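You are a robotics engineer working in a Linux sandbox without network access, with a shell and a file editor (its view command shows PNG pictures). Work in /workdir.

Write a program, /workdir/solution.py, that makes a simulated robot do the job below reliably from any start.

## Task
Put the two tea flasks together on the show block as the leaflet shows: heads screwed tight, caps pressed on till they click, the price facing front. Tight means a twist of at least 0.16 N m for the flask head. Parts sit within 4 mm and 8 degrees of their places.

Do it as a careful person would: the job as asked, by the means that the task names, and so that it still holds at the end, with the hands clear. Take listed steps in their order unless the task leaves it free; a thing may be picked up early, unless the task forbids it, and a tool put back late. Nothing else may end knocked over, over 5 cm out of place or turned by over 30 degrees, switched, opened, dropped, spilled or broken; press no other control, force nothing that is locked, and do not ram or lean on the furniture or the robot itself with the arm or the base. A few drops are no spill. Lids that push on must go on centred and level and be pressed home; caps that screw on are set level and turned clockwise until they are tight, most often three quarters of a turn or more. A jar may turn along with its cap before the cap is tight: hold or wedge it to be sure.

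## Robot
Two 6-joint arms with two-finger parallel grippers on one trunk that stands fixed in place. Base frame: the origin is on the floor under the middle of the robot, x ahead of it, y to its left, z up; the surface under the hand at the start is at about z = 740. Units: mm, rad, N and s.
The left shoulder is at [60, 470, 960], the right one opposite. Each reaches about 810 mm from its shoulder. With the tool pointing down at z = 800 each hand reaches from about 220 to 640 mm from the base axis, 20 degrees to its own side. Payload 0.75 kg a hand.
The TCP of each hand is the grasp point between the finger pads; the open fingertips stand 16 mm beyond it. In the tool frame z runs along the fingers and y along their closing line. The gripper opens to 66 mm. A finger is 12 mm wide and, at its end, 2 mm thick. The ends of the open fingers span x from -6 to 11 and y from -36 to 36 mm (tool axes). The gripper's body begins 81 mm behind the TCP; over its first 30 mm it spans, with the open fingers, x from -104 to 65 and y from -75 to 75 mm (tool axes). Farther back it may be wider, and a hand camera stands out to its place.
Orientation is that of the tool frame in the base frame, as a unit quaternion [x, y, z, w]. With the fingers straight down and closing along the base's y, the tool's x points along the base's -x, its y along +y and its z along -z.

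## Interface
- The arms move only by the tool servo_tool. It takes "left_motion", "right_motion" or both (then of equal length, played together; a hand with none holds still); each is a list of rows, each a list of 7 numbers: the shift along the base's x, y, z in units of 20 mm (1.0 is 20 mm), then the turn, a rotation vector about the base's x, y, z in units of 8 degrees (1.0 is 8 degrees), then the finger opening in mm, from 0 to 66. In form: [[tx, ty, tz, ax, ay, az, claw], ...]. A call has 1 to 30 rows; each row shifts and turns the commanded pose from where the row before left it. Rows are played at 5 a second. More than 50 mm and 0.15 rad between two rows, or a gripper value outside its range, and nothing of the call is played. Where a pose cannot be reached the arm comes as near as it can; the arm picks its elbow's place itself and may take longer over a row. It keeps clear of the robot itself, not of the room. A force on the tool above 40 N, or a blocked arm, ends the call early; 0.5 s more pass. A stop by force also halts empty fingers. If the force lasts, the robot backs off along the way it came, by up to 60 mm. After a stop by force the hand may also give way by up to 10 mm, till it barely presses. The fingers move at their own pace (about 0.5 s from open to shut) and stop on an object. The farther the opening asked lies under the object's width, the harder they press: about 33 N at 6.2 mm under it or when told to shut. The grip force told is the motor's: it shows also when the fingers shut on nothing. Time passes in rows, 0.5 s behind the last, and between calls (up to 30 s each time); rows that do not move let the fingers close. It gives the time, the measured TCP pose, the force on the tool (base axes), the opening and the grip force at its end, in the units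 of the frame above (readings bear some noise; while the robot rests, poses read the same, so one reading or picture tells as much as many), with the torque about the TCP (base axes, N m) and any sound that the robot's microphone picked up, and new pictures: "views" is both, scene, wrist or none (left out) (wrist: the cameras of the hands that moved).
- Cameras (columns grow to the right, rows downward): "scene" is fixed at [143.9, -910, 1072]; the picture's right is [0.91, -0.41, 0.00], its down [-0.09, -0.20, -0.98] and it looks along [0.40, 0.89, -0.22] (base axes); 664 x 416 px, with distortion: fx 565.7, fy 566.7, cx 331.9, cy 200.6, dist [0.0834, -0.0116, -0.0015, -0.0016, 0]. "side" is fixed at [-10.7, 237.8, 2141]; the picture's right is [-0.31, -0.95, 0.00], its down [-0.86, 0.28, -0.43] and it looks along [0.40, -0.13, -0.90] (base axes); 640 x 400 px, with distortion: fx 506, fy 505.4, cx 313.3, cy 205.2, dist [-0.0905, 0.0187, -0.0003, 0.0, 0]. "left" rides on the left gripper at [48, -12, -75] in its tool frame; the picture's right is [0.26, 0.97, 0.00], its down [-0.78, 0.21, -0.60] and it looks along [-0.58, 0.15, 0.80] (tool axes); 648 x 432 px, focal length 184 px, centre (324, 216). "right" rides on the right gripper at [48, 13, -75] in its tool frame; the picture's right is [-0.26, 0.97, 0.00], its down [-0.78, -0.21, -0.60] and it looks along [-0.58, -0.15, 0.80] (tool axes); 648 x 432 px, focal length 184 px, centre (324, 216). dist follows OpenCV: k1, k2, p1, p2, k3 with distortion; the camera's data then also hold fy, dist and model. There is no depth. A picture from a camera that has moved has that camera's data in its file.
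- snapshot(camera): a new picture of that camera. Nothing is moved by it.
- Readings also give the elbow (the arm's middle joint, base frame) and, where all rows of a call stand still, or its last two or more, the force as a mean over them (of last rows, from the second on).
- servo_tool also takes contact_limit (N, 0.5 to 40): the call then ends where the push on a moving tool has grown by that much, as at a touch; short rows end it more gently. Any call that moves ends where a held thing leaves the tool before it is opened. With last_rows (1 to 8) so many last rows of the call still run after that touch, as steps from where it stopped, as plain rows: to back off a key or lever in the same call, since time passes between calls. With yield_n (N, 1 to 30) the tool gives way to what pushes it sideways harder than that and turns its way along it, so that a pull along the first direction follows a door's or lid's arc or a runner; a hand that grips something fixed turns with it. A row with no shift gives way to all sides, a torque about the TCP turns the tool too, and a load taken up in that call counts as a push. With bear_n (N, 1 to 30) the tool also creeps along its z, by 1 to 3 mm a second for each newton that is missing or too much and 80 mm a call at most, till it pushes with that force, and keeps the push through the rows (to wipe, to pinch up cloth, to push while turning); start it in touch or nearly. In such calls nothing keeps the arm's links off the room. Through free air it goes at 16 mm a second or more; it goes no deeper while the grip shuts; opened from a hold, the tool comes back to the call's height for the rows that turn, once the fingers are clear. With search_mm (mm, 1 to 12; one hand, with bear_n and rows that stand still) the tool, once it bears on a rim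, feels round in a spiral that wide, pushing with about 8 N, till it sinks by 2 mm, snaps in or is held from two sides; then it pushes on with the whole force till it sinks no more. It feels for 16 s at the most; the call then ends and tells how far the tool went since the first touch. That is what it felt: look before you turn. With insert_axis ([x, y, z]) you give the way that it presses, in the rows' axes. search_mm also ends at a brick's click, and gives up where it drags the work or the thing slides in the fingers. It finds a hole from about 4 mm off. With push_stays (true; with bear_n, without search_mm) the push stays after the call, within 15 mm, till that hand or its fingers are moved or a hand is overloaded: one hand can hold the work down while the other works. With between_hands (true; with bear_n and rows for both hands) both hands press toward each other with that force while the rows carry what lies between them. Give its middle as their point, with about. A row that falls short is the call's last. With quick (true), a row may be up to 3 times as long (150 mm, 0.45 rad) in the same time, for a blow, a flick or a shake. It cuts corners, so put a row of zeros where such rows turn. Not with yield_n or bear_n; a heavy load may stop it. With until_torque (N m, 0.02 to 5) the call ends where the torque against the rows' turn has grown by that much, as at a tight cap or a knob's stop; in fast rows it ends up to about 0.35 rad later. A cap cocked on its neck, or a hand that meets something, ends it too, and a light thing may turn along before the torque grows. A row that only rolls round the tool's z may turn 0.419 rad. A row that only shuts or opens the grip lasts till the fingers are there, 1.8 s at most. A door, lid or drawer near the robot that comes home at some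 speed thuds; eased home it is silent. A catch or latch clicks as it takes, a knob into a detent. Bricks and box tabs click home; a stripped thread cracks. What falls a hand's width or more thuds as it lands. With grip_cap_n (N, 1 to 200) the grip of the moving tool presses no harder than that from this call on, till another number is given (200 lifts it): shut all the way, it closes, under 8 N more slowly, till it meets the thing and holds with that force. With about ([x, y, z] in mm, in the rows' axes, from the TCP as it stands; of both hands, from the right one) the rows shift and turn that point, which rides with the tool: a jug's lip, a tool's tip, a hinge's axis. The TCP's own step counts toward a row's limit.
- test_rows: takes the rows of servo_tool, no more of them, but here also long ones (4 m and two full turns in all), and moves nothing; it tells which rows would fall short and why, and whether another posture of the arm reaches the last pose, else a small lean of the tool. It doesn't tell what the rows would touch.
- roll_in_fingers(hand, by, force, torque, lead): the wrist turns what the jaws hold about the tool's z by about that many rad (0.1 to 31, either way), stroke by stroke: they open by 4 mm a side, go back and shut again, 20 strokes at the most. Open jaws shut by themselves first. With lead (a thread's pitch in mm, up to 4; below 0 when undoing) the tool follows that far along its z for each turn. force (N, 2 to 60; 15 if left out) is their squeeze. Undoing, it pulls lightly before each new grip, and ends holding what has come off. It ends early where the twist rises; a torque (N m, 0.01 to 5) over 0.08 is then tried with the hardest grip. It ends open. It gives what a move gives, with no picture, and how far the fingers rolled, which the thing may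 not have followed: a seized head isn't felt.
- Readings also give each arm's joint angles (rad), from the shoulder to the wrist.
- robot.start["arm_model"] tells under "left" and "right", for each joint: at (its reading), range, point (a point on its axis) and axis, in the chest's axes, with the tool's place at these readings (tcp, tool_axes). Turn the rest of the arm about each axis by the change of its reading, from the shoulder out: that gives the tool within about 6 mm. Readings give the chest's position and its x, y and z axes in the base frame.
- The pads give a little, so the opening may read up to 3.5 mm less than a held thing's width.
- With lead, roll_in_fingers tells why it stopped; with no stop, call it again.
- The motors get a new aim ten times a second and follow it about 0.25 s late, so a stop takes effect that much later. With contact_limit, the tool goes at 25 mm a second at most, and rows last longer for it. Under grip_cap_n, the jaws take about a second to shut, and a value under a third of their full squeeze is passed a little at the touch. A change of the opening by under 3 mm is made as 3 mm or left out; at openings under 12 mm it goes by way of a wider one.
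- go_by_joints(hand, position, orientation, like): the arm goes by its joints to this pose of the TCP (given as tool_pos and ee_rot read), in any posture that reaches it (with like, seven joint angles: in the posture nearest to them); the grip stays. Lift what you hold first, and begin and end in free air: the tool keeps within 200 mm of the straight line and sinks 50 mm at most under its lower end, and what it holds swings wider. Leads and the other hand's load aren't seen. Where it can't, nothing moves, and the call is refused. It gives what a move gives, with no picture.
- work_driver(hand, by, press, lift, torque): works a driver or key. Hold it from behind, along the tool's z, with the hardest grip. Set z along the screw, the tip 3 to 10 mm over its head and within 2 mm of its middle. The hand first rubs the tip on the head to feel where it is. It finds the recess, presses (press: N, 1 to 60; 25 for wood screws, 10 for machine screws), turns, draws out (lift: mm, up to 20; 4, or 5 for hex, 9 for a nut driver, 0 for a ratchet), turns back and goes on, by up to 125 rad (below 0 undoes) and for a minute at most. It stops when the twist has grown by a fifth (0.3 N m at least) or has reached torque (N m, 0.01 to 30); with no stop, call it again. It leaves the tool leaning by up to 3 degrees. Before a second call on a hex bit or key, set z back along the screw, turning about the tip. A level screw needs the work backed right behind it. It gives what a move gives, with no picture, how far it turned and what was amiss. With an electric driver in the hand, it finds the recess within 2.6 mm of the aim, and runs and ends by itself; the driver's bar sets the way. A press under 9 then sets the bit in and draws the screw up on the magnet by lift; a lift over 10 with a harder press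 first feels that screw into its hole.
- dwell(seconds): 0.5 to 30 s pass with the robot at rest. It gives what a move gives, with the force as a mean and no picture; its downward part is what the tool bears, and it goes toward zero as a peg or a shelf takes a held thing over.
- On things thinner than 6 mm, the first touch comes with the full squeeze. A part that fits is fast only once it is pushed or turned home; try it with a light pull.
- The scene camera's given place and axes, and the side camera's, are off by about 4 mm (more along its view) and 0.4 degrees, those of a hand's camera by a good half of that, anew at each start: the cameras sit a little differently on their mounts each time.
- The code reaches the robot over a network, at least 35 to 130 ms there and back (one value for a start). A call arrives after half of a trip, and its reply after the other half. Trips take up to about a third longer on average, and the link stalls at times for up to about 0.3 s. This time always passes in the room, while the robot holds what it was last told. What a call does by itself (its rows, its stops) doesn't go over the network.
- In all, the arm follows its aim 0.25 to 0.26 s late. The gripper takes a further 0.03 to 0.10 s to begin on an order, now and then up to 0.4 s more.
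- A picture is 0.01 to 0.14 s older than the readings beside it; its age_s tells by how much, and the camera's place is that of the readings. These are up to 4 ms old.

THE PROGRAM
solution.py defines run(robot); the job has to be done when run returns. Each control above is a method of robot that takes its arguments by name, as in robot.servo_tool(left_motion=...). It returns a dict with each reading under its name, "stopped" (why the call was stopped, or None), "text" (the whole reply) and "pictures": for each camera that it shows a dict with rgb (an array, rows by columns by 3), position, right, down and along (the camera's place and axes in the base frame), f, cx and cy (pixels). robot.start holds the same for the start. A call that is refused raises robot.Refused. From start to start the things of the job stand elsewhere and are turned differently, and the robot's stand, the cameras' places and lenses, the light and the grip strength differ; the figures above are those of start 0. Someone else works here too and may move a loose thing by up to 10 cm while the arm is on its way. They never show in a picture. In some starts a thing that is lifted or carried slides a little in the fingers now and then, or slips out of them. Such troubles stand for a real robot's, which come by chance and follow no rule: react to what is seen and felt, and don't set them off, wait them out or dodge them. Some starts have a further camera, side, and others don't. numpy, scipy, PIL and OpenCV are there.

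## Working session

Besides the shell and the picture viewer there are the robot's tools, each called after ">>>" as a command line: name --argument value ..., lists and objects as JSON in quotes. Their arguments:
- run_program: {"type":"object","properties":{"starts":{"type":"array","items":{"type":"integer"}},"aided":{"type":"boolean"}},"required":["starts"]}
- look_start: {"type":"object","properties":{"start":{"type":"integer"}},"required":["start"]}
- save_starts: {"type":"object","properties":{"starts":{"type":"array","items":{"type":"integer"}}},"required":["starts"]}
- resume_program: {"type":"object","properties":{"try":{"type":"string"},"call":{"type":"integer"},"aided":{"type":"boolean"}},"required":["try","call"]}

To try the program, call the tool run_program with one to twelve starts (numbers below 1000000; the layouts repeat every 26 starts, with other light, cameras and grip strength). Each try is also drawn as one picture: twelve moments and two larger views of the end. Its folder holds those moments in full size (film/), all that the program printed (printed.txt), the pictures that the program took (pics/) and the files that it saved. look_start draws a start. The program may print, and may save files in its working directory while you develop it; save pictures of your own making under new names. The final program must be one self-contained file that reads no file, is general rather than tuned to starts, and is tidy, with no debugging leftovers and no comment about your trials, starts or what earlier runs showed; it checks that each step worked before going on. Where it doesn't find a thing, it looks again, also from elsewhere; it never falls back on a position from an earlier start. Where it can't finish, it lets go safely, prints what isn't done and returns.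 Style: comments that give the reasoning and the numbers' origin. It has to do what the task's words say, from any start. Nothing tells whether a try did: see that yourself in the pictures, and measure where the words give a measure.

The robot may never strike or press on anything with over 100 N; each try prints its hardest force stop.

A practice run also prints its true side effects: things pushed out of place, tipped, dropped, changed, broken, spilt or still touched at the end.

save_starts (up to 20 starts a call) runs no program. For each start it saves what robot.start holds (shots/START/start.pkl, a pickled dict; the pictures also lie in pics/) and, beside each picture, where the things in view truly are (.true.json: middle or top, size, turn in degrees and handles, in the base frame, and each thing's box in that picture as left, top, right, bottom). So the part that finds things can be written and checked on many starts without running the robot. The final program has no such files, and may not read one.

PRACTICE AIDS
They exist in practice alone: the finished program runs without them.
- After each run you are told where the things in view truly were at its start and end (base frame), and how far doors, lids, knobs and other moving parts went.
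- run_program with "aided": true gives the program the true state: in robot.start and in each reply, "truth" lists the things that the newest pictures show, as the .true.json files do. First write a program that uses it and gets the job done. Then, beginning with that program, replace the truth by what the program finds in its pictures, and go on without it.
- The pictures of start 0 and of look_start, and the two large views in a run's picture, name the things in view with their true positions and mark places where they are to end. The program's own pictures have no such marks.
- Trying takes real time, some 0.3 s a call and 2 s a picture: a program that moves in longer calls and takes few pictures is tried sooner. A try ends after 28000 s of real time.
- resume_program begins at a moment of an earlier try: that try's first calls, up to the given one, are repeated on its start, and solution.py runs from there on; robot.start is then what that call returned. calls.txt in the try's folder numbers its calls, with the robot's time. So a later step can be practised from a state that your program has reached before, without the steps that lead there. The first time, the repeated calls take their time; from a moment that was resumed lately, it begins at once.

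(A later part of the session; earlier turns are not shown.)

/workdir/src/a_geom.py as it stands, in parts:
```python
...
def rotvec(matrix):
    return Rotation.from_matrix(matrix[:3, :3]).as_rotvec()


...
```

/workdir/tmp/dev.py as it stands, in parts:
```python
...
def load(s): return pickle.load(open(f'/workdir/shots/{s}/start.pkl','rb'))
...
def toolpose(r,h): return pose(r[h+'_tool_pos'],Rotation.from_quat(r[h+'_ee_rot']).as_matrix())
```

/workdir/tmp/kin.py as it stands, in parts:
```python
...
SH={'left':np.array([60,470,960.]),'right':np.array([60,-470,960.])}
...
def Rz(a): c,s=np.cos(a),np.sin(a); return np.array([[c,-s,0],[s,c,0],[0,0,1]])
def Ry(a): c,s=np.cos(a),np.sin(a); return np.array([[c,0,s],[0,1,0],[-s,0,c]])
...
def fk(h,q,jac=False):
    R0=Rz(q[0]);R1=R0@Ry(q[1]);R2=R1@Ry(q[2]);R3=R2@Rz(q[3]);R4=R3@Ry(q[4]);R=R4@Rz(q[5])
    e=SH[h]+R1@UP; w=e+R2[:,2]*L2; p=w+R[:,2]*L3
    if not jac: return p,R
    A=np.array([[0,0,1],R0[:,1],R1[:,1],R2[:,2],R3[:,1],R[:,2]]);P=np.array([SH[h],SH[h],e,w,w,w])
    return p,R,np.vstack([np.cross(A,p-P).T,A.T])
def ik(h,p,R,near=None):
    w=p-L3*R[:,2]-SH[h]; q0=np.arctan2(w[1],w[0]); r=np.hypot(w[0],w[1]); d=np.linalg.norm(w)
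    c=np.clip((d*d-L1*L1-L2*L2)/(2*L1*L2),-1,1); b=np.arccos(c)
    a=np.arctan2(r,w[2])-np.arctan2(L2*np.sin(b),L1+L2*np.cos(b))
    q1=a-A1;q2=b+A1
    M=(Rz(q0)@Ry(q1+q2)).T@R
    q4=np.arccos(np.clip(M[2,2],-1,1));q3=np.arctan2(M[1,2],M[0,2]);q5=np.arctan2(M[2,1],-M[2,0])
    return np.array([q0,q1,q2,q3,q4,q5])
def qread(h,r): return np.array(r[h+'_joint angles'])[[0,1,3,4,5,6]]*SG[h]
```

>>> run_program --starts '[3,7]'

```text
start 3: the program ran to its end; ended at 152 s after 135 calls; force stops 0; side effects: none; picture: runs/007_start3/film.png
truly, at the start (base frame, mm): flask boot middle [311.0, 135.0, 753.0], turned -42.0 degrees; tea flask middle [643.0, 150.0, 813.0], turned -90.0 degrees; tea strainer middle [563.0, 189.0, 773.0], turned -156.0 degrees; carry ring middle [484.0, 125.0, 759.0], turned 0.0 degrees; flask boot middle [372.0, -234.0, 759.0], turned -124.0 degrees; tea flask middle [643.0, -250.0, 813.0], turned -90.0 degrees; tea strainer middle [558.0, -337.0, 773.0], turned 130.0 degrees; carry ring middle [484.0, -225.0, 759.0], turned 0.0 degrees; price sign middle [428.0, -50.0, 772.0], turned -90.0 degrees; flask head middle [643.0, 330.0, 766.0], turned -90.0 degrees; spout cap middle [473.0, 320.0, 757.0], turned -90.0 degrees; flask head middle [630.0, -413.0, 766.0], turned -169.0 degrees; spout cap middle [464.0, -438.0, 757.0], turned 38.0 degrees; blue kit board middle [553.0, -50.0, 750.0], turned -90.0 degrees; show block middle [575.0, -50.0, 760.0], turned -90.0 degrees
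truly, at the end (base frame, mm): flask boot middle [311.0, 135.0, 753.0], turned -42.0 degrees; tea flask middle [643.0, 150.0, 813.0], turned -90.0 degrees; tea strainer middle [563.0, 189.0, 773.0], turned -156.0 degrees; carry ring middle [484.0, 125.0, 759.0], turned 0.0 degrees; flask boot middle [372.0, -234.0, 759.0], turned -124.0 degrees; tea flask middle [643.0, -250.0, 813.0], turned -90.0 degrees; tea strainer middle [558.0, -337.0, 773.0], turned 130.0 degrees; carry ring middle [484.0, -225.0, 759.0], turned 0.0 degrees; price sign middle [428.0, -50.0, 772.0], turned -90.0 degrees; flask head middle [643.0, 330.0, 766.0], turned -90.0 degrees; spout cap middle [473.0, 320.0, 757.0], turned -90.0 degrees; flask head middle [630.0, -413.0, 766.0], turned -169.0 degrees; spout cap middle [464.0, -438.0, 757.0], turned 38.0 degrees; grey tub middle [418.0, -725.0, 760.0], turned -90.0 degrees; blue kit board middle [553.0, -50.0, 750.0], turned -90.0 degrees; security tag middle [248.0, -740.0, 750.0], turned -110.0 degrees

start 7: the program ran to its end; ended at 140 s after 135 calls; force stops 0; side effects: none; picture: runs/007_start7/film.png
truly, at the start (base frame, mm): flask boot middle [389.0, 284.0, 761.0], turned -166.0 degrees; tea flask middle [646.0, 134.0, 813.0], turned -78.0 degrees; tea strainer middle [575.0, 295.0, 773.0], turned -61.0 degrees; carry ring middle [484.0, 125.0, 759.0], turned 0.0 degrees; flask boot middle [385.0, -270.0, 761.0], turned -169.0 degrees; tea flask middle [643.0, -250.0, 813.0], turned -90.0 degrees; tea strainer middle [558.0, -338.0, 773.0], turned -148.0 degrees; carry ring middle [484.0, -225.0, 759.0], turned 0.0 degrees; price sign middle [428.0, -50.0, 772.0], turned -90.0 degrees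; flask head middle [659.0, 322.0, 766.0], turned 45.0 degrees; spout cap middle [473.0, 320.0, 757.0], turned -90.0 degrees; flask head middle [663.0, -400.0, 766.0], turned 92.0 degrees; spout cap middle [473.0, -420.0, 757.0], turned -90.0 degrees; blue kit board middle [553.0, -50.0, 750.0], turned -90.0 degrees; show block middle [576.0, -50.0, 760.0], turned -90.0 degrees
truly, at the end (base frame, mm): flask boot middle [389.0, 284.0, 761.0], turned -166.0 degrees; tea flask middle [646.0, 134.0, 813.0], turned -78.0 degrees; tea strainer middle [575.0, 295.0, 773.0], turned -61.0 degrees; carry ring middle [484.0, 125.0, 759.0], turned 0.0 degrees; flask boot middle [370.0, -292.0, 759.0], turned -169.0 degrees; tea flask middle [643.0, -250.0, 813.0], turned -89.0 degrees; tea strainer middle [558.0, -338.0, 773.0], turned -148.0 degrees; carry ring middle [484.0, -225.0, 759.0], turned 0.0 degrees; price sign middle [428.0, -50.0, 772.0], turned -90.0 degrees; flask head middle [659.0, 322.0, 766.0], turned 46.0 degrees; spout cap middle [473.0, 320.0, 757.0], turned -90.0 degrees; flask head middle [663.0, -400.0, 766.0], turned 92.0 degrees; spout cap middle [473.0, -420.0, 757.0], turned -90.0 degrees; grey tub middle [418.0, -725.0, 760.0], turned -90.0 degrees; security tag middle [248.0, -740.0, 750.0], turned -110.0 degrees; blue kit board middle [553.0, -50.0, 750.0], turned -90.0 degrees
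```

```bash
cd /workdir/tmp; cat > t9.py <<'E'
from bundle import *
import kin
from scipy.optimize import least_squares
def lever(h,q):
    p,R,J=kin.fk(h,q,True);w=p-200*R[:,2]
    ax=J[3:].T; o=[kin.SH[h]]*2+[kin.SH[h]+kin.Rz(q[0])@kin.Ry(q[1])@kin.UP]+[w]*3
    m=[(.8,(o[1]+o[2])/2,2),(1.0,(o[2]+w)/2,3),(.9,w+100*R[:,2]-15*R[:,0],6)]
    return np.array([sum(k*9.81e-3*np.cross(c-o[j],-EZ)@ax[j] for k,c,n in m if j<n) for j in range(6)])
for s in (3,7):
  st,log=pickle.load(open(f'../runs/007_start{s}/log.pkl','rb'))
  for h in ['right','left']:
    Qr=np.array([kin.ik(h,toolpose(r,h)[:3,3],toolpose(r,h)[:3,:3]) for t,Q,r in log]);Qj=np.array([kin.qread(h,r) for t,Q,r in log]);Qc=np.array([Q[h] for t,Q,r in log])
    D=(Qc-Qj)*1e3;dQ=np.diff(Qj,axis=0,prepend=Qj[:1])*1e3;G=np.array([lever(h,q) for q in Qj]);Ji=np.array([np.linalg.inv(kin.fk(h,q,True)[2]) for q in Qc])
    big=np.array([t=='big' for t,Q,r in log])
    mv=(abs(dQ)>6)&~big[:,None];S=np.sign(dQ)
    def res(x):
        c=x[6:].reshape(4,6);return D+Ji@(x[:6]*[1,1,1,1e-3,1e-3,1e-3])*1e3-(S*(c[0]+c[1]*abs(G))+c[2]*G+c[3])
    f=least_squares(lambda x:np.r_[res(x)[mv],x*.02],np.zeros(30),loss='soft_l1',f_scale=2);r=res(f.x)
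    print(s,h,'delta',f.x[:6]);print(f.x[6:].reshape(4,6));print('rms',np.array([r[mv[:,j],j].std() for j in range(6)]))
    if s==3 and h=='right':
        DD=D+Ji@(f.x[:6]*[1,1,1,1e-3,1e-3,1e-3])*1e3
        for i in list(range(15,30))+list(range(45,60)): print(str(log[i][0]).ljust(4),dQ[i].round(0),DD[i].round(0),G[i,1:5].round(1),log[i][2][h+'_contact_force'])
E
python3 t9.py
```

```text
3 right delta [186.41 290.   -35.24 288.67 600.04 150.19]
[[   -7.59   139.25  -122.25   647.74    -4.4     54.1 ]
 [    0.     -30.84    43.97 -1135.21    14.01 -1046.04]
 [    0.      25.49  -411.85  -164.87   792.06 -9013.29]
 [   72.76   802.23   -59.89  1735.5    528.85 -1742.54]]
rms [ 137.36  272.71  160.36 1233.15  550.86 1227.38]
big  [-360.  165. -137.   21.  -94. 1068.] [  207.  1127. -1727.   595.  1028.  -240.] [7.2 3.6 0.1 0.1] [-11.1, -5.4, 2.1]
0    [-28.  -6. -53.  57.  52. -52.] [  229.  1139. -1716.   532.  1001.  -102.] [7.3 3.7 0.1 0.1] [-2.0, -0.3, -8.0]
1    [ 18.   6.  37. -52. -54.  54.] [  217.  1127. -1711.   590.  1030.  -242.] [7.3 3.6 0.1 0.1] [4.5, 0.3, 4.7]
2    [-14.  -2.  40. -61. -49.  61.] [  231.  1055. -1644.   636.   992.  -298.] [7.2 3.5 0.1 0.1] [14.2, 7.1, -2.4]
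3    [ 14.   5. -30.  58.  46. -56.] [  217.  1124. -1721.   593.  1033.  -247.] [7.3 3.6 0.1 0.1] [-12.8, -6.7, -0.1]
4    [  3.   5.  -1.  19.   5. -14.] [  215.  1130. -1727.   579.  1041.  -223.] [7.3 3.6 0.1 0.1] [-10.8, -4.0, 0.3]
5    [  0.   2. -13. -23.   0.   0.] [  212.  1120. -1728.   592.  1030.  -245.] [7.3 3.6 0.1 0.1] [-9.2, -4.1, -1.0]
6    [-9.  3. -1. -5.  3.  0.] [  220.  1125. -1732.   587.  1053.  -242.] [7.3 3.6 0.1 0.1] [-13.0, -4.2, 0.3]
7    [  0.   0.  -2. -14.   4.   0.] [  220.  1117. -1735.   597.  1036.  -254.] [7.3 3.6 0.1 0.1] [-6.9, -4.5, -2.3]
8    [  6.   0.  -4. -25.   7.  11.] [  216.  1110. -1719.   613.  1032.  -279.] [7.4 3.6 0.1 0.1] [0.4, 0.1, -1.9]
9    [ 0.  0. -1.  0.  5. -5.] [  215.  1109. -1727.   611.  1023.  -280.] [7.4 3.6 0.1 0.1] [-6.4, -3.4, -4.6]
10   [ 0.  0. -2. -5. -4.  0.] [  214.  1111. -1731.   614.  1028.  -290.] [7.4 3.6 0.1 0.1] [-1.9, -0.6, 0.0]
11   [ 0.  0. -7.  0. -1.  7.] [  214.  1115. -1732.   618.  1031.  -284.] [7.4 3.6 0.1 0.1] [-5.4, -2.9, 0.0]
12   [0. 0. 0. 0. 0. 0.] [  214.  1115. -1732.   618.  1031.  -284.] [7.4 3.6 0.1 0.1] [-4.4, -2.5, -0.6]
13   [ 0.  0. -2.  0.  0.  1.] [  214.  1115. -1730.   618.  1031.  -285.] [7.4 3.6 0.1 0.1] [-3.9, -1.4, -0.7]
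big  [ -33.   44. -407. -124.  171.  119.] [  110.  1093. -1841.  1141.  1100.  -696.] [ 8.3  4.5 -0.   0.7] [-13.4, -7.3, -2.0]
0    [-28.   0.  26.  83. -49. -91.] [  144.  1023. -1745.   978.  1067.  -500.] [ 8.2  4.4 -0.   0.7] [15.1, 8.5, -1.6]
1    [ 21.   2. -24. -73.  46.  77.] [  117.  1091. -1843.  1131.  1103.  -682.] [ 8.3  4.5 -0.   0.7] [-13.2, -8.0, -0.5]
2    [ 20.  -2. -52.  51.  64.  61.] [  106.  1112. -1857.   859.  1054.  -366.] [ 8.4  4.5 -0.   0.7] [-1.3, -1.0, -8.4]
3    [-17.   2.  36. -35. -56. -75.] [  114.  1091. -1827.  1115.  1095.  -668.] [ 8.3  4.5 -0.   0.7] [2.6, 1.8, 5.9]
4    [  7.   0.  21. -33.   6.  25.] [  108.  1070. -1801.  1178.  1066.  -738.] [ 8.3  4.4 -0.   0.7] [2.7, 1.8, -1.3]
5    [ 0.  0. 18.  5.  8. 22.] [  105.  1057. -1778.  1151.  1060.  -712.] [ 8.2  4.4 -0.   0.7] [8.4, 5.5, 0.2]
6    [  0.  -2.  17. -26.  23.   9.] [  101.  1059. -1777.  1208.  1053.  -795.] [ 8.2  4.3 -0.   0.7] [8.0, 3.4, 0.8]
7    [  2.   0.   4.   0.   7. -10.] [   97.  1064. -1786.  1212.  1058.  -810.] [ 8.1  4.3 -0.   0.7] [0.0, -0.7, 1.2]
8    [ -2.   0.  10.   8. -12.  10.] [  100.  1048. -1765.  1215.  1050.  -804.] [ 8.1  4.3 -0.   0.7] [7.3, 5.8, 1.9]
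9    [-2.  0.  5.  6. -6. -7.] [  103.  1041. -1759.  1218.  1047.  -812.] [ 8.1  4.3 -0.   0.7] [7.9, 6.0, 0.0]
10   [-1.  0.  0.  0. -8. -7.] [  104.  1043. -1768.  1213.  1054.  -791.] [ 8.1  4.3 -0.   0.7] [5.7, 3.5, 0.0]
11   [ -4.   0.   4.  22.  -6. -23.] [  108.  1041. -1761.  1196.  1059.  -776.] [ 8.1  4.3 -0.   0.7] [7.4, 6.4, 1.4]
12   [0. 0. 0. 0. 0. 0.] [  108.  1041. -1761.  1196.  1059.  -776.] [ 8.1  4.3 -0.   0.7] [7.5, 5.3, 1.3]
13   [0. 0. 2. 0. 0. 0.] [  108.  1041. -1763.  1196.  1059.  -776.] [ 8.1  4.3 -0.   0.7] [7.3, 4.8, 1.8]
3 left delta [  91.78   63.02 -178.36  760.71  751.13 -392.52]
[[  -13.38   -62.99   343.47  -135.5    -56.67   -43.28]
 [    0.      16.66   -88.29   287.48   100.98   416.2 ]
 [    0.    -111.08  -265.08  -170.5   1112.35 -8559.36]
 [  306.3   1572.72   300.44  -872.28   535.8   1592.63]]
rms [ 183.94  289.42  288.67 1267.65  800.26 1305.26]
7 right delta [160.87 306.52 -33.76 244.53 608.61 213.99]
[[  -10.75    66.57  -129.33   492.79     2.81    15.21]
 [    0.      -6.74    46.15  -825.09     4.54  -139.93]
 [   -0.     -10.45  -377.03   151.4    790.79 -8676.77]
 [  144.28   936.66  -177.42  1574.75   556.13 -1742.92]]
rms [ 131.53  299.65  161.29 1265.67  561.87 1261.34]
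7 left delta [  93.65  126.72 -190.32  862.64  754.91 -365.38]
[[  -6.76  -40.11   16.52  -71.32   -5.85  -17.69]
 [   0.     12.08  -17.53  201.58   -4.41 7775.5 ]
 [  -0.   -123.01 -105.17 -181.03 1063.53  819.79]
 [ 395.1  1580.82 -260.4  -762.75  571.33 1592.19]]
rms [ 188.09  317.19  287.74 1331.38  790.47 1365.65]
```

```bash
cd /workdir/tmp; cat > t10.py <<'E'
from bundle import *
import kin
st,log=pickle.load(open(f'../runs/007_start3/log.pkl','rb'))
print(st['right_tool_pos'],st['left_tool_pos'])
for t,Q,r in log[:3]+log[15::15]:
    print(t,r['stopped'],r['time_s'],[(kin.fk(h,Q[h])[0],r[h+'_tool_pos']) for h in Q],set(r)-set(st))
print(log[0][2]['text'])
E
python3 t10.py; head -5 ../runs/007_start3/calls.txt | cut -c1-600
```

```text
[308.3, -175.0, 1073.5] [380.3, 172.8, 981.0]
big None 2.1 [(array([330., 200., 900.]), [330.8, 202.0, 895.2]), (array([ 330., -200.,  900.]), [328.9, -200.6, 906.5])] {"right joints allow a turn about the tool's z of", "left joints allow a turn about the tool's z of"}
0 None 3.2 [(array([329.51, 201.99, 903.68]), [330.0, 203.2, 899.2]), (array([ 335.38, -196.81,  929.39]), [331.3, -201.9, 918.9])] {"right joints allow a turn about the tool's z of", "left joints allow a turn about the tool's z of"}
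1 None 4.4 [(array([330., 200., 900.]), [327.6, 201.6, 904.1]), (array([ 330., -200.,  900.]), [328.7, -201.3, 906.8])] {"right joints allow a turn about the tool's z of", "left joints allow a turn about the tool's z of"}
big None 19.3 [(array([450., 300., 860.]), [445.3, 300.5, 864.2]), (array([ 450., -300.,  860.]), [442.2, -301.6, 861.3])] {"right joints allow a turn about the tool's z of", "left joints allow a turn about the tool's z of"}
big None 36.7 [(array([470., 200., 850.]), [468.1, 201.9, 849.5]), (array([ 470., -200.,  850.]), [469.2, -202.2, 850.9])] {"right joints allow a turn about the tool's z of", "left joints allow a turn about the tool's z of"}
big None 52.9 [(array([560., 160., 950.]), [555.0, 160.9, 950.4]), (array([ 560., -160.,  950.]), [554.1, -162.1, 947.0])] {"right joints allow a turn about the tool's z of", "left joints allow a turn about the tool's z of"}
big None 69.5 [(array([560., 160., 950.]), [557.2, 162.6, 950.3]), (array([ 560., -160.,  950.]), [556.1, -164.8, 946.2])] {"right joints allow a turn about the tool's z of", "left joints allow a turn about the tool's z of"}
big None 86.2 [(array([560., 160., 950.]), [562.9, 168.0, 941.4]), (array([ 560., -160.,  950.]), [552.9, -157.1, 928.2])] {"right joints allow a turn about the tool's z of", "left joints allow a turn about the tool's z of", 'right hand out of reach, approached as far as the arm can', 'left hand out of reach, approached as far as the arm can'}
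big None 104.1 [(array([640., 380., 880.]), [641.9, 393.4, 880.6]), (array([ 640., -380.,  880.]), [633.7, -372.9, 865.7])] {"right joints allow a turn about the tool's z of", "left joints allow a turn about the tool's z of"}
big None 121.0 [(array([470., 130., 870.]), [478.0, 144.9, 876.4]), (array([ 470., -130.,  870.]), [469.7, -125.6, 860.6])] {"right joints allow a turn about the tool's z of", "left joints allow a turn about the tool's z of"}
big None 138.2 [(array([330., 380., 860.]), [335.9, 392.0, 860.6]), (array([ 330., -380.,  860.]), [328.6, -372.0, 844.5])] {"right joints allow a turn about the tool's z of", "left joints allow a turn about the tool's z of"}
time_s: 2.1
left_tool_pos: [330.8, 202.0, 895.2]
left_ee_rot: [0.379, 0.926, -0.001, -0.012]
left_contact_force: [11.4, -9.4, -1.5]
left_torque: [0.23, 0.19, -0.06]
left_finger_gap: 65.9
left_grip_force: 0.1
left_joint angles: [0.775, 0.218, 0.0, 1.857, 0.012, 1.089, -0.007]
left_elbow: [148.0, 383.9, 1240.1]
right_tool_pos: [328.9, -200.6, 906.5]
right_ee_rot: [-0.381, 0.925, 0.007, 0.002]
right_contact_force: [1.9, 2.2, 5.6]
right_torque: [-0.19, 0.16, -0.02]
right_finger_gap: 65.9
right_grip_force: 0.0
right_joint angles: [0.78, 0.182, 0.0, 1.868, 0.012, 1.084, -0.007]
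right_elbow: [140.1, -390.8, 1244.0]
left joints allow a turn about the tool's z of: [2.967, -2.967]
right joints allow a turn about the tool's z of: [2.967, -2.967]
chest position: [0.1, 0.1, 960.1]
chest axes: [[1.0, 0.0, 0.0], [0.0, 1.0, 0.0], [0.0, 0.0, 1.0]]
1 2.1 s servo_tool
2 3.2 s servo_tool
3 4.4 s servo_tool
4 5.4 s servo_tool
5 6.7 s servo_tool
```

```bash
cd /workdir/tmp; sed -i 's/^  for h in \[/  log=log[:75]\n  for h in [/' t9.py; python3 t9.py; python3 - <<'E'
import pickle
st,log=pickle.load(open(f'../runs/007_start3/log.pkl','rb'))
print([l for l in log[75][2]['text'].split('\n') if 'reach' in l or 'row' in l], log[75][2]['left hand out of reach, approached as far as the arm can'])
E
```

```text
3 right delta [-6.91  3.65 -6.87 -0.76 17.69 24.72]
[[  2.9   34.21  -0.97   0.24   8.13  -2.  ]
 [  0.    -2.41   2.08   1.21  -5.86  -0.44]
 [ -0.    -5.17   5.57  20.08  10.63 108.33]
 [ 13.53  44.92 -23.59   3.69  -7.76  -7.09]]
rms [4.63 1.96 4.5  6.49 5.67 7.61]
big  [-360.  165. -137.   21.  -94. 1068.] [  5.  29. -17.  12.  -2. -15.] [7.2 3.6 0.1 0.1] [-11.1, -5.4, 2.1]
0    [-28.  -6. -53.  57.  52. -52.] [  9.  -9. -10.  15.   7. -23.] [7.3 3.7 0.1 0.1] [-2.0, -0.3, -8.0]
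1    [ 18.   6.  37. -52. -54.  54.] [ 15.  29.  -1.   7.  -0. -17.] [7.3 3.6 0.1 0.1] [4.5, 0.3, 4.7]
2    [-14.  -2.  40. -61. -49.  61.] [  5. -12.   9.   9. -12. -18.] [7.2 3.5 0.1 0.1] [14.2, 7.1, -2.4]
3    [ 14.   5. -30.  58.  46. -56.] [ 15.  26. -11.  10.   3. -22.] [7.3 3.6 0.1 0.1] [-12.8, -6.7, -0.1]
4    [  3.   5.  -1.  19.   5. -14.] [ 14.  29. -13.   9.   6. -16.] [7.3 3.6 0.1 0.1] [-10.8, -4.0, 0.3]
5    [  0.   2. -13. -23.   0.   0.] [ 11.  17. -10.   6.  -4. -17.] [7.3 3.6 0.1 0.1] [-9.2, -4.1, -1.0]
6    [-9.  3. -1. -5.  3.  0.] [  9.  27. -11.   7.   7. -19.] [7.3 3.6 0.1 0.1] [-13.0, -4.2, 0.3]
7    [  0.   0.  -2. -14.   4.   0.] [ 14.  14. -14.   6.   1. -16.] [7.3 3.6 0.1 0.1] [-6.9, -4.5, -2.3]
8    [  6.   0.  -4. -25.   7.  11.] [ 13.  10.  -4.  12.   7. -15.] [7.4 3.6 0.1 0.1] [0.4, 0.1, -1.9]
9    [ 0.  0. -1.  0.  5. -5.] [ 12.   6.  -9.  10.  -1. -18.] [7.4 3.6 0.1 0.1] [-6.4, -3.4, -4.6]
10   [ 0.  0. -2. -5. -4.  0.] [ 11.  11.  -9.   5.  -2. -15.] [7.4 3.6 0.1 0.1] [-1.9, -0.6, 0.0]
11   [ 0.  0. -7.  0. -1.  7.] [ 10.  14.  -6.  12.  -5. -16.] [7.4 3.6 0.1 0.1] [-5.4, -2.9, 0.0]
12   [0. 0. 0. 0. 0. 0.] [ 10.  14.  -6.  12.  -5. -16.] [7.4 3.6 0.1 0.1] [-4.4, -2.5, -0.6]
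13   [ 0.  0. -2.  0.  0.  1.] [ 10.  14.  -4.  12.  -5. -17.] [7.4 3.6 0.1 0.1] [-3.9, -1.4, -0.7]
big  [ -33.   44. -407. -124.  171.  119.] [  8.  14. -11.  13.   5. -19.] [ 8.3  4.5 -0.   0.7] [-13.4, -7.3, -2.0]
0    [-28.   0.  26.  83. -49. -91.] [ 11. -29.  12.   1.  -4.   1.] [ 8.2  4.4 -0.   0.7] [15.1, 8.5, -1.6]
1    [ 21.   2. -24. -73.  46.  77.] [ 15.  12. -13.   3.   8.  -5.] [ 8.3  4.5 -0.   0.7] [-13.2, -8.0, -0.5]
2    [ 20.  -2. -52.  51.  64.  61.] [ 18. -29.  -8.   5.   5.   2.] [ 8.4  4.5 -0.   0.7] [-1.3, -1.0, -8.4]
3    [-17.   2.  36. -35. -56. -75.] [ 12.  12.   3. -13.   0.   9.] [ 8.3  4.5 -0.   0.7] [2.6, 1.8, 5.9]
4    [  7.   0.  21. -33.   6.  25.] [ 14.  -7.   6.   7.   2. -11.] [ 8.3  4.4 -0.   0.7] [2.7, 1.8, -1.3]
5    [ 0.  0. 18.  5.  8. 22.] [ 12. -12.  10.  11.   2. -10.] [ 8.2  4.4 -0.   0.7] [8.4, 5.5, 0.2]
6    [  0.  -2.  17. -26.  23.   9.] [17. -4.  8.  4.  3. -6.] [ 8.2  4.3 -0.   0.7] [8.0, 3.4, 0.8]
7    [  2.   0.   4.   0.   7. -10.] [ 13.   7.   4.   4.  -3. -13.] [ 8.1  4.3 -0.   0.7] [0.0, -0.7, 1.2]
8    [ -2.   0.  10.   8. -12.  10.] [ 11.  -3.   8.   6.  -5. -10.] [ 8.1  4.3 -0.   0.7] [7.3, 5.8, 1.9]
9    [-2.  0.  5.  6. -6. -7.] [ 11.  -7.   8.   0.  -5. -12.] [ 8.1  4.3 -0.   0.7] [7.9, 6.0, 0.0]
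10   [-1.  0.  0.  0. -8. -7.] [  8.  -6.   2.   8.  -5. -10.] [ 8.1  4.3 -0.   0.7] [5.7, 3.5, 0.0]
11   [ -4.   0.   4.  22.  -6. -23.] [12. -3.  5. -6. -3.  4.] [ 8.1  4.3 -0.   0.7] [7.4, 6.4, 1.4]
12   [0. 0. 0. 0. 0. 0.] [12. -3.  5. -6. -3.  4.] [ 8.1  4.3 -0.   0.7] [7.5, 5.3, 1.3]
13   [0. 0. 2. 0. 0. 0.] [12. -3.  3. -6. -3.  4.] [ 8.1  4.3 -0.   0.7] [7.3, 4.8, 1.8]
3 left delta [-0.25 11.31  8.89 -9.31  3.74  7.83]
[[  2.5    4.18  -5.98   3.11   4.28   1.77]
 [ -0.     2.12   2.98  -0.02  -0.58  10.07]
 [  0.    -0.06  -8.91  37.53  11.99 -33.44]
 [ 18.47 -39.02  51.92   3.89  -3.49   7.65]]
rms [ 2.02  1.5   4.47 10.18  6.99  9.89]
7 right delta [-8.27  3.41 -7.82 -3.81 22.66 25.86]
[[   4.1    74.06    1.3    -0.16    3.86    2.45]
 [  -0.     -7.99    1.64    3.68    2.43 -118.47]
 [  -0.     -3.16    4.41   27.42   17.89  -38.06]
 [  13.85   33.23  -12.06    4.05  -10.73   -8.09]]
rms [ 4.86  2.68  6.23  8.9   5.27 10.46]
7 left delta [ 3.36 11.65  8.39 -6.79  1.9   0.95]
[[   1.73   -2.71  -18.6     2.64    4.6     2.33]
 [  -0.      3.27    5.84    6.94   -3.01  -69.53]
 [   0.      3.49  -19.92   40.41   13.48 -200.07]
 [  22.42  -47.2    81.03    7.35   -3.44   13.6 ]]
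rms [2.33 2.82 5.17 9.78 9.16 9.46]
["left hand out of reach, approached as far as the arm can: row 7 (row 7: the arm can't take that pose from this posture; short by 2.0 mm and 0.105 rad)", 'right hand out of reach, approached as far as the arm can: row 7 (row 7: joint 4, 6 at its end (1 is at the shoulder); short by 2.0 mm and 0.07 rad)'] row 7 (row 7: the arm can't take that pose from this posture; short by 2.0 mm and 0.105 rad)
```

```bash
cd /workdir/tmp; cat > t10.py <<'E'
from bundle import *
import kin
np.set_printoptions(precision=1)
A=[pickle.load(open(f'../runs/007_start{s}/log.pkl','rb'))[1] for s in (3,7)]
h='right'
for i in range(0,36):
    o=[]
    for log in A:
        t,Q,r=log[i];q=kin.ik(h,toolpose(r,h)[:3,3],toolpose(r,h)[:3,:3]);qj=kin.qread(h,r)
        o.append((Q[h]-qj)*1e3)
    print(str(t).ljust(3),((Q[h]-A[0][i-1][1][h])*1e3).round(),o[0].round(),o[1].round(),((q-qj)*1e3).round())
E
python3 t10.py
```

```text
big [ 442.  195. -402.   26.  283.  -30.] [  5.  18.  -2. -12.  -8.   7.] [ 12. -13.   7. -16. -18.  12.] [ 0.  1.  0.  0. -1.  0.]
0   [ 24. -42. -48. -60.  60. -60.] [ 11. -15. -16. -22.  -2.  13.] [ 11. -20.  -6. -22.  -5.   8.] [ 0. -2.  1. -0. -3. -0.]
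1   [-24.  42.  48.  60. -60.  60.] [  5.  20.  -3. -10. -10.  17.] [  3.  20.   5. -12. -15.  17.] [-0. -0. -0.  2. -1. -0.]
2   [-24. -42.  48. -60. -60. -60.] [  7. -17.   3. -25. -15.  19.] [  4. -18.  10. -23. -19.  13.] [ 1. -0. -1. -2. -1.  3.]
3   [ 24.  42. -48.  60.  60.  60.] [ 10.  18. -17. -10.  -3.  14.] [ 10.  20. -12. -12.  -4.  21.] [ 0. -0. -1.  1.  0. -0.]
4   [ -0.  11. -11.   2.  19.  26.] [ 10.  19. -21. -14.   1.  17.] [  8.  23. -14. -10.  -3.  19.] [ 0.  1. -0. -1. -2.  1.]
5   [  2.   2.  21. -26.  26.  14.] [ 10.  17.  -0. -15.  -5.  16.] [ 10.  17.   5. -17.  -5.  14.] [-1.  2. -2.  1. -0. -2.]
6   [ 11.   9.  14.  -1. -20. -28.] [ 11.  22.  -2. -16. -11.  12.] [ 13.  20.   3. -18. -11.   9.] [ 1. -1.  1. -0. -1.  3.]
7   [-6. -3. -6. -0.  5. -8.] [  3.  17.  -8. -16.  -6.   9.] [  5.  18.  -3. -18.  -6.  13.] [-2.  1. -1.  1.  2. -0.]
8   [ -8.  -3.   4.   1.   5. -15.] [  2.  13.  -4. -14.  -4.   9.] [  2.  14.   1. -16.  -8.   9.] [ 0. -1.  2. -0. -2.  3.]
9   [ 0. -1. -2. -3.  3. -6.] [  5.  12.  -7. -16.  -2.  13.] [  5.  13.  -2. -19.  -6.  13.] [ 2.  0.  1. -3. -3.  2.]
10  [-2. -5.  2. -8. -5. -1.] [  5.   6.  -4. -15.  -8.  11.] [  5.   7.   1. -17. -13.  12.] [ 1.  1.  0. -1. -0.  1.]
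11  [-3.  5.  4. -3.  4.  9.] [  3.  11.  -3. -13.  -4.  14.] [  7.  12.   4. -20.  -9.  22.] [ 0.  0.  1. -1. -0. -0.]
12  [0. 0. 0. 0. 0. 0.] [  3.  11.  -3. -13.  -4.  14.] [  7.  12.   2. -20.  -9.  22.] [ 0. -0.  0. -1. -1. -0.]
13  [0. 0. 0. 0. 0. 0.] [  3.  11.  -3. -11.  -4.  14.] [  7.  12.   2. -20.  -9.  22.] [ 0. -1.  1. -1. -2. -0.]
big [-369.  175. -165.   37.  -87. 1057.] [ -6.  22. -32.   5.   3.   2.] [ -3.  24. -26.   5.  -4.   5.] [ 1. -1.  0. -4. -1.  4.]
0   [-24. -42. -48.  60.  60. -60.] [ -2. -14. -27.   8.  11.  -6.] [ -6. -14. -24.  15.   7. -13.] [ 1. -1.  1. -1. -2.  1.]
1   [ 24.  42.  48. -60. -60.  60.] [  4.  22. -16.   0.   5.   0.] [ 3. 21. -4.  5. -5. -2.] [ 1.  1. -2. -1.  2.  2.]
2   [-24. -42.  48. -60. -60.  60.] [ -6. -18.  -8.   1.  -6.  -1.] [ -7. -13.  -6.   5.  -6.  -5.] [ 2.  0. -2. -2.  2.  2.]
3   [ 24.  42. -48.  60.  60. -60.] [  4.  19. -26.   3.   8.  -5.] [  1.  22. -23.  12.   7. -14.] [ 0. -1.  1. -3. -1.  2.]
4   [ 1.  8. -2. 18.  8. -8.] [  2.  21. -27.   2.  11.   1.] [  2.  26. -25.  13.  11. -10.] [ 0.  1. -1.  0. -2.  2.]
5   [ -3.  -9. -11. -27.  -9.  -1.] [ -0.  11. -25.  -2.   2.   1.] [ -2.  16. -18.   7.  -1. -10.] [-0. -1.  0. -1. -1.  5.]
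6   [-11.  13.  -3.  -3.  14.  -3.] [ -2.  21. -27.   0.  13.  -2.] [ -4.  24. -20.   2.   8.  -6.] [ 1.  0.  1. -2. -1.  3.]
7   [  5. -13.  -6. -15.  -1.   3.] [  3.   7. -30.  -1.   7.   1.] [  1.  10. -19.   4.   2.  -3.] [ 1.  0.  2. -2. -1.  3.]
8   [  5.  -4.   6. -19.  13.  12.] [  2.   4. -20.   5.  13.   2.] [  2.   7. -13.  -1.   5.  -1.] [-1.  0.  1. -3. -0.  5.]
9   [-1. -4. -6. -3. -3. -8.] [  1.  -0. -25.   2.   6.  -1.] [  1.   3. -19.   7.   4.  -8.] [ 1.  1. -0. -2.  0.  4.]
10  [-1.  5. -2. -9. -5.  3.] [ -0.   5. -26.  -2.   4.   2.] [ -0.   8. -22.   7.   2.  -5.] [-0.  0.  1. -1. -1.  1.]
11  [-1.  3. -4.  6. -4.  7.] [ -1.   8. -22.   5.   2.   1.] [ -1.  11. -22.  10.   1.   0.] [-1. -0.  2.  1. -0.  1.]
12  [0. 0. 0. 0. 0. 0.] [ -1.   8. -22.   5.   2.   1.] [ -1.  11. -22.   8.   1.  -2.] [-0.  0.  1. -1.  0. -1.]
13  [0. 0. 0. 0. 0. 0.] [ -1.   8. -20.   5.   2.   0.] [ -1.  11. -20.   8.   1.  -2.] [-0. -1.  4. -1. -2. -1.]
big [  176.   -35.   282.    51.  -842. -1052.] [  11.    6.   -3. -108.   -9.  119.] [ 13.  13.  -2. -99. -12. 108.] [ 0.  2. -1. -1.  0.  0.]
0   [ 24. -42.  48.  60. -60. -60.] [  13.  -19.   -8. -132.   -4.  137.] [  13.  -15.   -4. -118.  -11.  127.] [ 0. -0. -1. -1.  2.  2.]
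1   [-24.  42. -48. -60.  60.  60.] [  4.  18. -28. -86.   9.  91.] [  8.  21. -23. -98.   3. 105.] [ 1. -1.  2. -3. -3.  4.]
2   [ 24. -42. -48. -60. -60.  60.] [   9.  -21.  -22. -132.   -3.  139.] [  11.  -17.  -20. -142.  -10.  149.] [ -1.   0.   1.  11.  -2. -11.]
3   [-24.  42.  48.  60.  60. -60.] [  4.  18. -12. -89.  10.  96.] [  4.  21.  -9. -84.   3.  86.] [-0. -0.  0.  3. -2. -3.]
4   [ 9. 12. 10. 28. 26. -7.] [ 12.  18. -13. -66.   5.  73.] [ 13.  23.  -9. -85.   7.  94.] [-0.  1.  1.  7. -0. -7.]
```

```bash
cd /workdir/tmp; cat > t10.py <<'E'
from bundle import *
import kin
np.set_printoptions(precision=1)
A=[pickle.load(open(f'../runs/007_start{s}/log.pkl','rb'))[1] for s in (3,7)]
for h in ['right','left']:
  for i in range(0,75,15):
    o=[]
    for log in A:
        E=[]
        for t,Q,r in log[i:i+15]:
            p,R=kin.fk(h,Q[h]);T=toolpose(r,h);E.append(np.r_[T[:3,3]-p,rotvec(T[:3,:3]@R.T)*1e3,(Q[h]-kin.qread(h,r))*1e3])
        o.append(np.mean(E,0))
    print(h,Q[h].round(2),o[0][:6],o[1][:6],o[0][6:].round(),o[1][6:].round())
st,log=pickle.load(open('../runs/006_start0/log.pkl','rb'))
for l in log[:32]:
    h=l['h'];T=toolpose(l['r'],h);p,R=l['cmd'];q=kin.ik(h,p,R)
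    print(l['tag'][:12].ljust(12),T[:3,3]-p,rotvec(T[:3,:3]@R.T)*1e3,((q-kin.qread(h,l['r']))*1e3).round(),q[4].round(2),[k for k in l['r'] if 'reach' in k])
E
python3 t10.py
```

```text
right [ 0.8  0.2  1.9 -0.   1.1 -0. ] [-1.9 -1.6  2.5  9.6  9.3 -1.6] [-1.  -0.5  3.3 11.4 10.6 -1.4] [  6.  11.  -6. -15.  -6.  13.] [  8.   9.   0. -17.  -9.  15.]
right [ 0.4  0.4  1.7 -0.1  1.   1.1] [-5.5 -2.9 -2.7 -6.1  7.6 -0. ] [-4.3 -2.8 -0.3 -8.8  1.9 -1.4] [ -0.   8. -23.   2.   6.  -0.] [ -1.  11. -19.   7.   2.  -5.]
right [ 0.6  0.3  2.   0.1  0.2 -0.1] [-3.5 -3.8 -6.1  0.7 18.4  6.5] [-3.1 -3.7 -3.6  1.2 16.2  6.3] [ 10.  -3. -13. -97.  -0. 103.] [ 10.   2. -12. -91.  -4.  97.]
right [ 0.6  0.4  1.7 -0.   0.4  0. ] [-2.4 -2.  -7.9  0.9 18.6  9. ] [-1.7 -1.3 -4.8  4.6 14.5  7.7] [  7.  -6. -12. -52.   1.  54.] [  7.  -3.  -8. -50.  -0.  50.]
right [ 0.8  0.6  1.5 -1.3  0.8  1.8] [-2.2 -3.2 -6.3 -7.9  8.   9.1] [-1.6 -1.9 -3.9 -8.1  2.7  9.7] [  3.   4. -26.  12.  14.  -9.] [  2.   4. -20.  13.  10.  -7.]
left [-0.8  0.2  1.9  0.   1.1  0.1] [-0.4  0.9  2.8 -8.9 11.3  1.7] [ -2.9   2.3   3.4 -10.   17.9  -1.3] [ -8.   6.   2.  17. -10. -16.] [ -9.  13.  -5.  23. -14. -22.]
left [-0.4  0.4  1.7 -0.   1.   1. ] [-2.8  0.6  0.4 -7.9 32.4 -0.6] [-4.1  1.4  1.  -4.1 37.1 -1.8] [ -8.  -6.  12.  21. -33. -19.] [ -8.  -5.  11.  20. -40. -19.]
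left [-0.6  0.3  2.   0.   0.2  0. ] [-3.1  2.2 -2.9 -3.  17.  -6.9] [ -4.3   2.8  -2.9  -2.7  23.5 -12.5] [ -8.   1.  -9.  95.  -7. -98.] [ -11.    4.  -10.  132.  -14. -140.]
left [-0.6  0.3  1.6 -0.   0.4 -0.1] [ -1.9  -0.4 -15.    6.5  30.2 -11.3] [ -3.4   1.3 -14.5   6.1  32.5 -15.1] [ -4. -20.  -6.  47.  -4. -47.] [ -7. -14. -14.  66.  -5. -68.]
left [-0.8  0.5  1.5  1.3  0.8 -1.8] [ -2.2  -0.6  -6.9  11.4   8.4 -12.7] [ -2.5   0.5  -6.6   8.6   9.9 -17.8] [  2.  -4. -15.  -7.   9.   1.] [ -1.   2. -23.  -9.  18.   2.]
flask boot h [-1.  -1.3  8.5] [13.4  9.  -8.1] [  7.  17.   3. -16. -16.   7.] 1.24 []
flask boot   [-5.4 -8.5  4.4] [-1.  19.7 -1.9] [  8.  29. -36. -17.  -5.  19.] 0.95 []
             [ -3.   -3.7 -11.7] [-20.8  36.6   0.8] [  7. -23.  -8. -17. -10.  14.] 1.24 []
carry ring h [-4.8 -1.5  2.7] [12.9 12.4  1.5] [  4.  18. -21. -19.  -0.  10.] 1.39 []
carry ring   [-5.6 -4.8  0.8] [ 8.6 19.5 -4.8] [  8.  20. -37. -19.   6.  12.] 1.16 []
             [ -2.   -1.  -16.2] [-0.6 35.4 -0.4] [  8. -28.  -9. -19.   5.  10.] 1.39 []
spout cap hi [-2.3 -0.8 -6.6] [ 9.6 37.4 -1. ] [  9. -22.   7. -17. -21.  16.] 1.21 []
spout cap    [-8.  -4.   3.3] [14.  17.8 -1. ] [ 13.  22. -26. -23.  -9.  24.] 0.91 []
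             [ -6.2  -1.3 -10.9] [ 9.6 37.4 -1. ] [  9. -16. -16. -21.  -5.  17.] 1.21 []
tea strainer [-3.2 -2.5 -0.2] [14.6 14.6  7.1] [  9.  11. -17. -24.  -5.  17.] 1.11 []
tea strainer [-4.9 -2.4 -2.1] [ 9.7 23.6  9.1] [  8.  10. -19. -30. -13.  28.] 0.77 []
             [ -4.9  -0.5 -30.3] [ 6.2 54.6 12.6] [  6. -34. -24. -28.   6.  23.] 1.11 []
flask head h [ -3.9   0.9 -24.4] [14.1 50.3  4.7] [  4. -38.  -9. -21.  -4.  10.] 1.45 []
flask head   [-5.7 -2.4  0.3] [13.6 21.7  3.4] [ 10.  15. -25. -19. -10.  16.] 1.18 []
             [ -4.8  -0.7 -28. ] [14.2 50.3  2.7] [  8. -32. -30. -21.  12.  12.] 1.45 []
tea flask hi [-1.9 -4.  -5.5] [11.2 23.4  1. ] [ 12.  -1. -14. -23.  -4.  12.] 1.35 []
tea flask    [-1.7 -4.3 -0.3] [10.8 12.5  5.1] [ 12.   9. -19. -23.  -0.  21.] 1.13 []
             [ -0.7  -2.6 -28.5] [-1.3 51.6  4.1] [ 10. -50.   5. -21.  -4.  16.] 1.35 []
price sign h [-1.2 -4.3 -0.1] [ 5.6 16.2  0.1] [ 10.  19. -32. -16.  10.   9.] 1.49 []
price sign   [-2.6 -5.8 -1.1] [-5.6 24.3  5.2] [ 10.  12. -24. -21.  -9.  19.] 1.2 []
             [ -1.8  -4.3 -27. ] [-29.9  47.8   2.1] [ 10. -37. -15. -19.   1.  12.] 1.49 []
seat hi      [-4.  -2.4 -2.5] [ 5.2 18.8  9.3] [  5.  12. -29. -21.   3.  17.] 1.19 []
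seat         [-6.  -6.  -2.4] [-2.5 26.1  3.6] [  7.  24. -50. -23.   3.  19.] 0.85 []
             [ -5.   -2.8 -29.5] [-14.   48.7   9.9] [  5. -26. -38. -24.  16.  17.] 1.19 []
slot hi      [ -2.7  -4.7 -24.8] [-24.   44.7   6.5] [  8. -30. -16. -21.  -5.  17.] 1.12 []
slot         [-6.  -7.7 -1.9] [-0.  25.8  8. ] [  8.  38. -76. -35.  20.  31.] 0.78 []
             [ -3.   -4.4 -30.2] [-28.1  47.2  10. ] [  8. -37. -18. -23.   0.  23.] 1.12 []
step         [ -6.5  -4.1 -17.2] [-11.6  36.9  13.5] [  6. -16. -16. -56.  -6.  58.] 0.41 []
step         [ -7.3  -4.4 -16.9] [-11.   35.1  13.3] [  6. -12. -24. -56.  -1.  59.] 0.41 []
step         [ -7.7  -5.6 -16.9] [-11.   35.1  13.3] [  6.  -8. -31. -57.   3.  60.] 0.42 []
step         [ -8.1  -5.6 -15.4] [-10.1  32.7  13.7] [  6.  -2. -35. -56.   7.  60.] 0.42 []
step         [ -8.   -4.9 -13. ] [-7.1 29.8 13.9] [  6.   2. -36. -55.   4.  59.] 0.43 []
```

```bash
cd /workdir/tmp; cat > t9.py <<'E'
from bundle import *
import kin
from scipy.optimize import least_squares
np.set_printoptions(precision=1)
def lever(h,q):
    p,R,J=kin.fk(h,q,True);w=p-200*R[:,2]
    ax=J[3:].T; o=[kin.SH[h]]*2+[kin.SH[h]+kin.Rz(q[0])@kin.Ry(q[1])@kin.UP]+[w]*3
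    m=[(.8,(o[1]+o[2])/2,2),(1.0,(o[2]+w)/2,3),(.9,w+100*R[:,2]-15*R[:,0],6)]
    return np.array([sum(k*9.81e-3*np.cross(c-o[j],-EZ)@ax[j] for k,c,n in m if j<n) for j in range(6)])
for s in (3,7,0):
  if s: st,log=pickle.load(open(f'../runs/007_start{s}/log.pkl','rb'))
  else: st,log0=pickle.load(open(f'../runs/006_start0/log.pkl','rb'))
  for h in ['right','left']:
    if not s: log=[(l['tag'],{h:kin.ik(h,*l['cmd'])},l['r']) for l in log0 if l['h']==h]
    else: log=log[:75]
    Qj=np.array([kin.qread(h,r) for t,Q,r in log]);C=[kin.fk(h,Q[h]) for t,Q,r in log]
    dQ=np.diff(Qj,axis=0,prepend=Qj[:1])*1e3;G=np.array([lever(h,q) for q in Qj])
    big=np.array([t=='big' for t,Q,r in log])
    mv=(abs(dQ)>6)&~big[:,None];S=np.sign(dQ)
    def DD(x): return (np.array([kin.ik(h,p+x[:3],R@rot(x[3:6]*1e-3)) for p,R in C])-Qj)*1e3
    def res(x): return DD(x)-(S*x[6:12]+x[12:18]*G+x[18:24]*[0,1,1,0,0,0])
    f=least_squares(lambda x:np.r_[res(x)[mv],x*.1],np.zeros(24),loss='soft_l1',f_scale=2);r=res(f.x)
    print(s,h,'delta',f.x[:6],'band',f.x[6:12],'sag',f.x[12:18],f.x[19:21],'rms',np.array([r[mv[:,j],j].std() for j in range(6)]))
    if s==3 and h=='right':
        D=DD(f.x)
        for i in list(range(15,28))+list(range(45,58)): print(str(log[i][0]).ljust(4),dQ[i].round(0),D[i].round(0),G[i,1:5].round(1),log[i][2][h+'_contact_force'])
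E
python3 t9.py
```

```text
3 right delta [ -2.1  -2.3   7.4 -12.6 -10.9   0.1] band [ 3.5 17.3  8.1  1.   4.6  0.3] sag [ 0.   0.1 -3.  -9.1 -1.1 10.8] [-26.3  11. ] rms [1.8 1.2 2.8 5.6 3.2 6.2]
big  [-360.  165. -137.   21.  -94. 1068.] [ -7.  -8. -12.   1.  -3.   3.] [7.2 3.6 0.1 0.1] [-11.1, -5.4, 2.1]
0    [-28.  -6. -53.  57.  52. -52.] [ -4. -43.  -9.   5.   6.  -6.] [7.3 3.7 0.1 0.1] [-2.0, -0.3, -8.0]
1    [ 18.   6.  37. -52. -54.  54.] [ 3. -8.  4. -4. -1.  1.] [7.3 3.6 0.1 0.1] [4.5, 0.3, 4.7]
2    [-14.  -2.  40. -61. -49.  61.] [ -7. -47.  11.  -3. -11.  -0.] [7.2 3.5 0.1 0.1] [14.2, 7.1, -2.4]
3    [ 14.   5. -30.  58.  46. -56.] [  3. -11.  -6.  -1.   2.  -4.] [7.3 3.6 0.1 0.1] [-12.8, -6.7, -0.1]
4    [  3.   5.  -1.  19.   5. -14.] [ 1. -9. -7. -2.  5.  2.] [7.3 3.6 0.1 0.1] [-10.8, -4.0, 0.3]
5    [  0.   2. -13. -23.   0.   0.] [ -2. -19.  -5.  -5.  -5.   1.] [7.3 3.6 0.1 0.1] [-9.2, -4.1, -1.0]
6    [-9.  3. -1. -5.  3.  0.] [-4. -9. -7. -3.  6. -2.] [7.3 3.6 0.1 0.1] [-13.0, -4.2, 0.3]
7    [  0.   0.  -2. -14.   4.   0.] [  1. -22. -11.  -4.   1.   1.] [7.3 3.6 0.1 0.1] [-6.9, -4.5, -2.3]
8    [  6.   0.  -4. -25.   7.  11.] [  0. -26.  -0.   2.   7.   2.] [7.4 3.6 0.1 0.1] [0.4, 0.1, -1.9]
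9    [ 0.  0. -1.  0.  5. -5.] [ -1. -29.  -6.  -1.  -1.  -2.] [7.4 3.6 0.1 0.1] [-6.4, -3.4, -4.6]
10   [ 0.  0. -2. -5. -4.  0.] [ -2. -24.  -6.  -5.  -2.   1.] [7.4 3.6 0.1 0.1] [-1.9, -0.6, 0.0]
11   [ 0.  0. -7.  0. -1.  7.] [ -2. -21.  -2.   1.  -5.   1.] [7.4 3.6 0.1 0.1] [-5.4, -2.9, 0.0]
big  [ -33.   44. -407. -124.  171.  119.] [ -5.  -9. -13.   6.   4. -10.] [ 8.3  4.5 -0.   0.7] [-13.4, -7.3, -2.0]
0    [-28.   0.  26.  83. -49. -91.] [ -1. -50.   8.  -5.  -5.   9.] [ 8.2  4.4 -0.   0.7] [15.1, 8.5, -1.6]
1    [ 21.   2. -24. -73.  46.  77.] [  2. -11. -15.  -4.   7.   4.] [ 8.3  4.5 -0.   0.7] [-13.2, -8.0, -0.5]
2    [ 20.  -2. -52.  51.  64.  61.] [  7. -50. -11.  -5.   2.  14.] [ 8.4  4.5 -0.   0.7] [-1.3, -1.0, -8.4]
3    [-17.   2.  36. -35. -56. -75.] [ -1. -11.   1. -20.  -1.  18.] [ 8.3  4.5 -0.   0.7] [2.6, 1.8, 5.9]
4    [  7.   0.  21. -33.   6.  25.] [  2. -29.   4.   1.   1.  -3.] [ 8.3  4.4 -0.   0.7] [2.7, 1.8, -1.3]
5    [ 0.  0. 18.  5.  8. 22.] [ -1. -36.   9.   5.   1.  -1.] [ 8.2  4.4 -0.   0.7] [8.4, 5.5, 0.2]
6    [  0.  -2.  17. -26.  23.   9.] [  4. -29.   8.  -0.   2.   1.] [ 8.2  4.3 -0.   0.7] [8.0, 3.4, 0.8]
7    [  2.   0.   4.   0.   7. -10.] [ -0. -19.   5.   1.  -4.  -7.] [ 8.1  4.3 -0.   0.7] [0.0, -0.7, 1.2]
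8    [ -2.   0.  10.   8. -12.  10.] [ -2. -28.   9.   2.  -6.  -3.] [ 8.1  4.3 -0.   0.7] [7.3, 5.8, 1.9]
9    [-2.  0.  5.  6. -6. -7.] [ -2. -33.   8.  -4.  -6.  -4.] [ 8.1  4.3 -0.   0.7] [7.9, 6.0, 0.0]
10   [-1.  0.  0.  0. -8. -7.] [ -5. -31.   1.   3.  -6.  -2.] [ 8.1  4.3 -0.   0.7] [5.7, 3.5, 0.0]
11   [ -4.   0.   4.  22.  -6. -23.] [ -1. -29.   5. -10.  -4.  11.] [ 8.1  4.3 -0.   0.7] [7.4, 6.4, 1.4]
3 left delta [  0.5  -1.1   8.4  14.8 -14.9   0.1] band [ 2.4 17.8  7.2  1.9  3.8  2.7] sag [ -0.   -3.1  -3.  -12.8  -6.    4.3] [2.  2.5] rms [1.5 1.  2.5 9.8 3.9 9.6]
7 right delta [ -1.8  -1.8  11.1 -13.5 -16.9   0.3] band [ 3.9 17.7  8.1  2.4  5.2  4. ] sag [ -0.    0.5  -3.4 -11.8  -1.4   2.9] [-35.6  14.7] rms [1.5 1.7 3.1 7.7 2.4 8.5]
7 left delta [ -0.6  -0.3   9.   20.2 -12.9   0.1] band [ 1.6 18.7  6.1  4.1  2.9  1.6] sag [-0.  -1.9 -8.6 -9.2 -5.7 -8.6] [-2.6 23.6] rms [1.6 2.6 3.5 7.5 4.1 7.9]
0 right delta [ -0.1  -1.7   6.5 -17.   -8.1  -1.1] band [ 2.8 21.5  5.4 -0.4  5.   0.8] sag [ 0.  -2.7  3.8 23.  -3.7 -0.5] [  4.7 -26.6] rms [ 1.1 14.3 12.8  2.1  6.8  2.6]
0 left delta [-0.9  1.7  9.5 17.6 -9.5  0.8] band [ 2.  18.8  3.4  0.2  6.3 -0.3] sag [-0.  -2.1 -0.6 11.2  4.1 -0.7] [-11.   -6.1] rms [ 1.7 13.2  8.5  1.1  4.9  4.5]
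```

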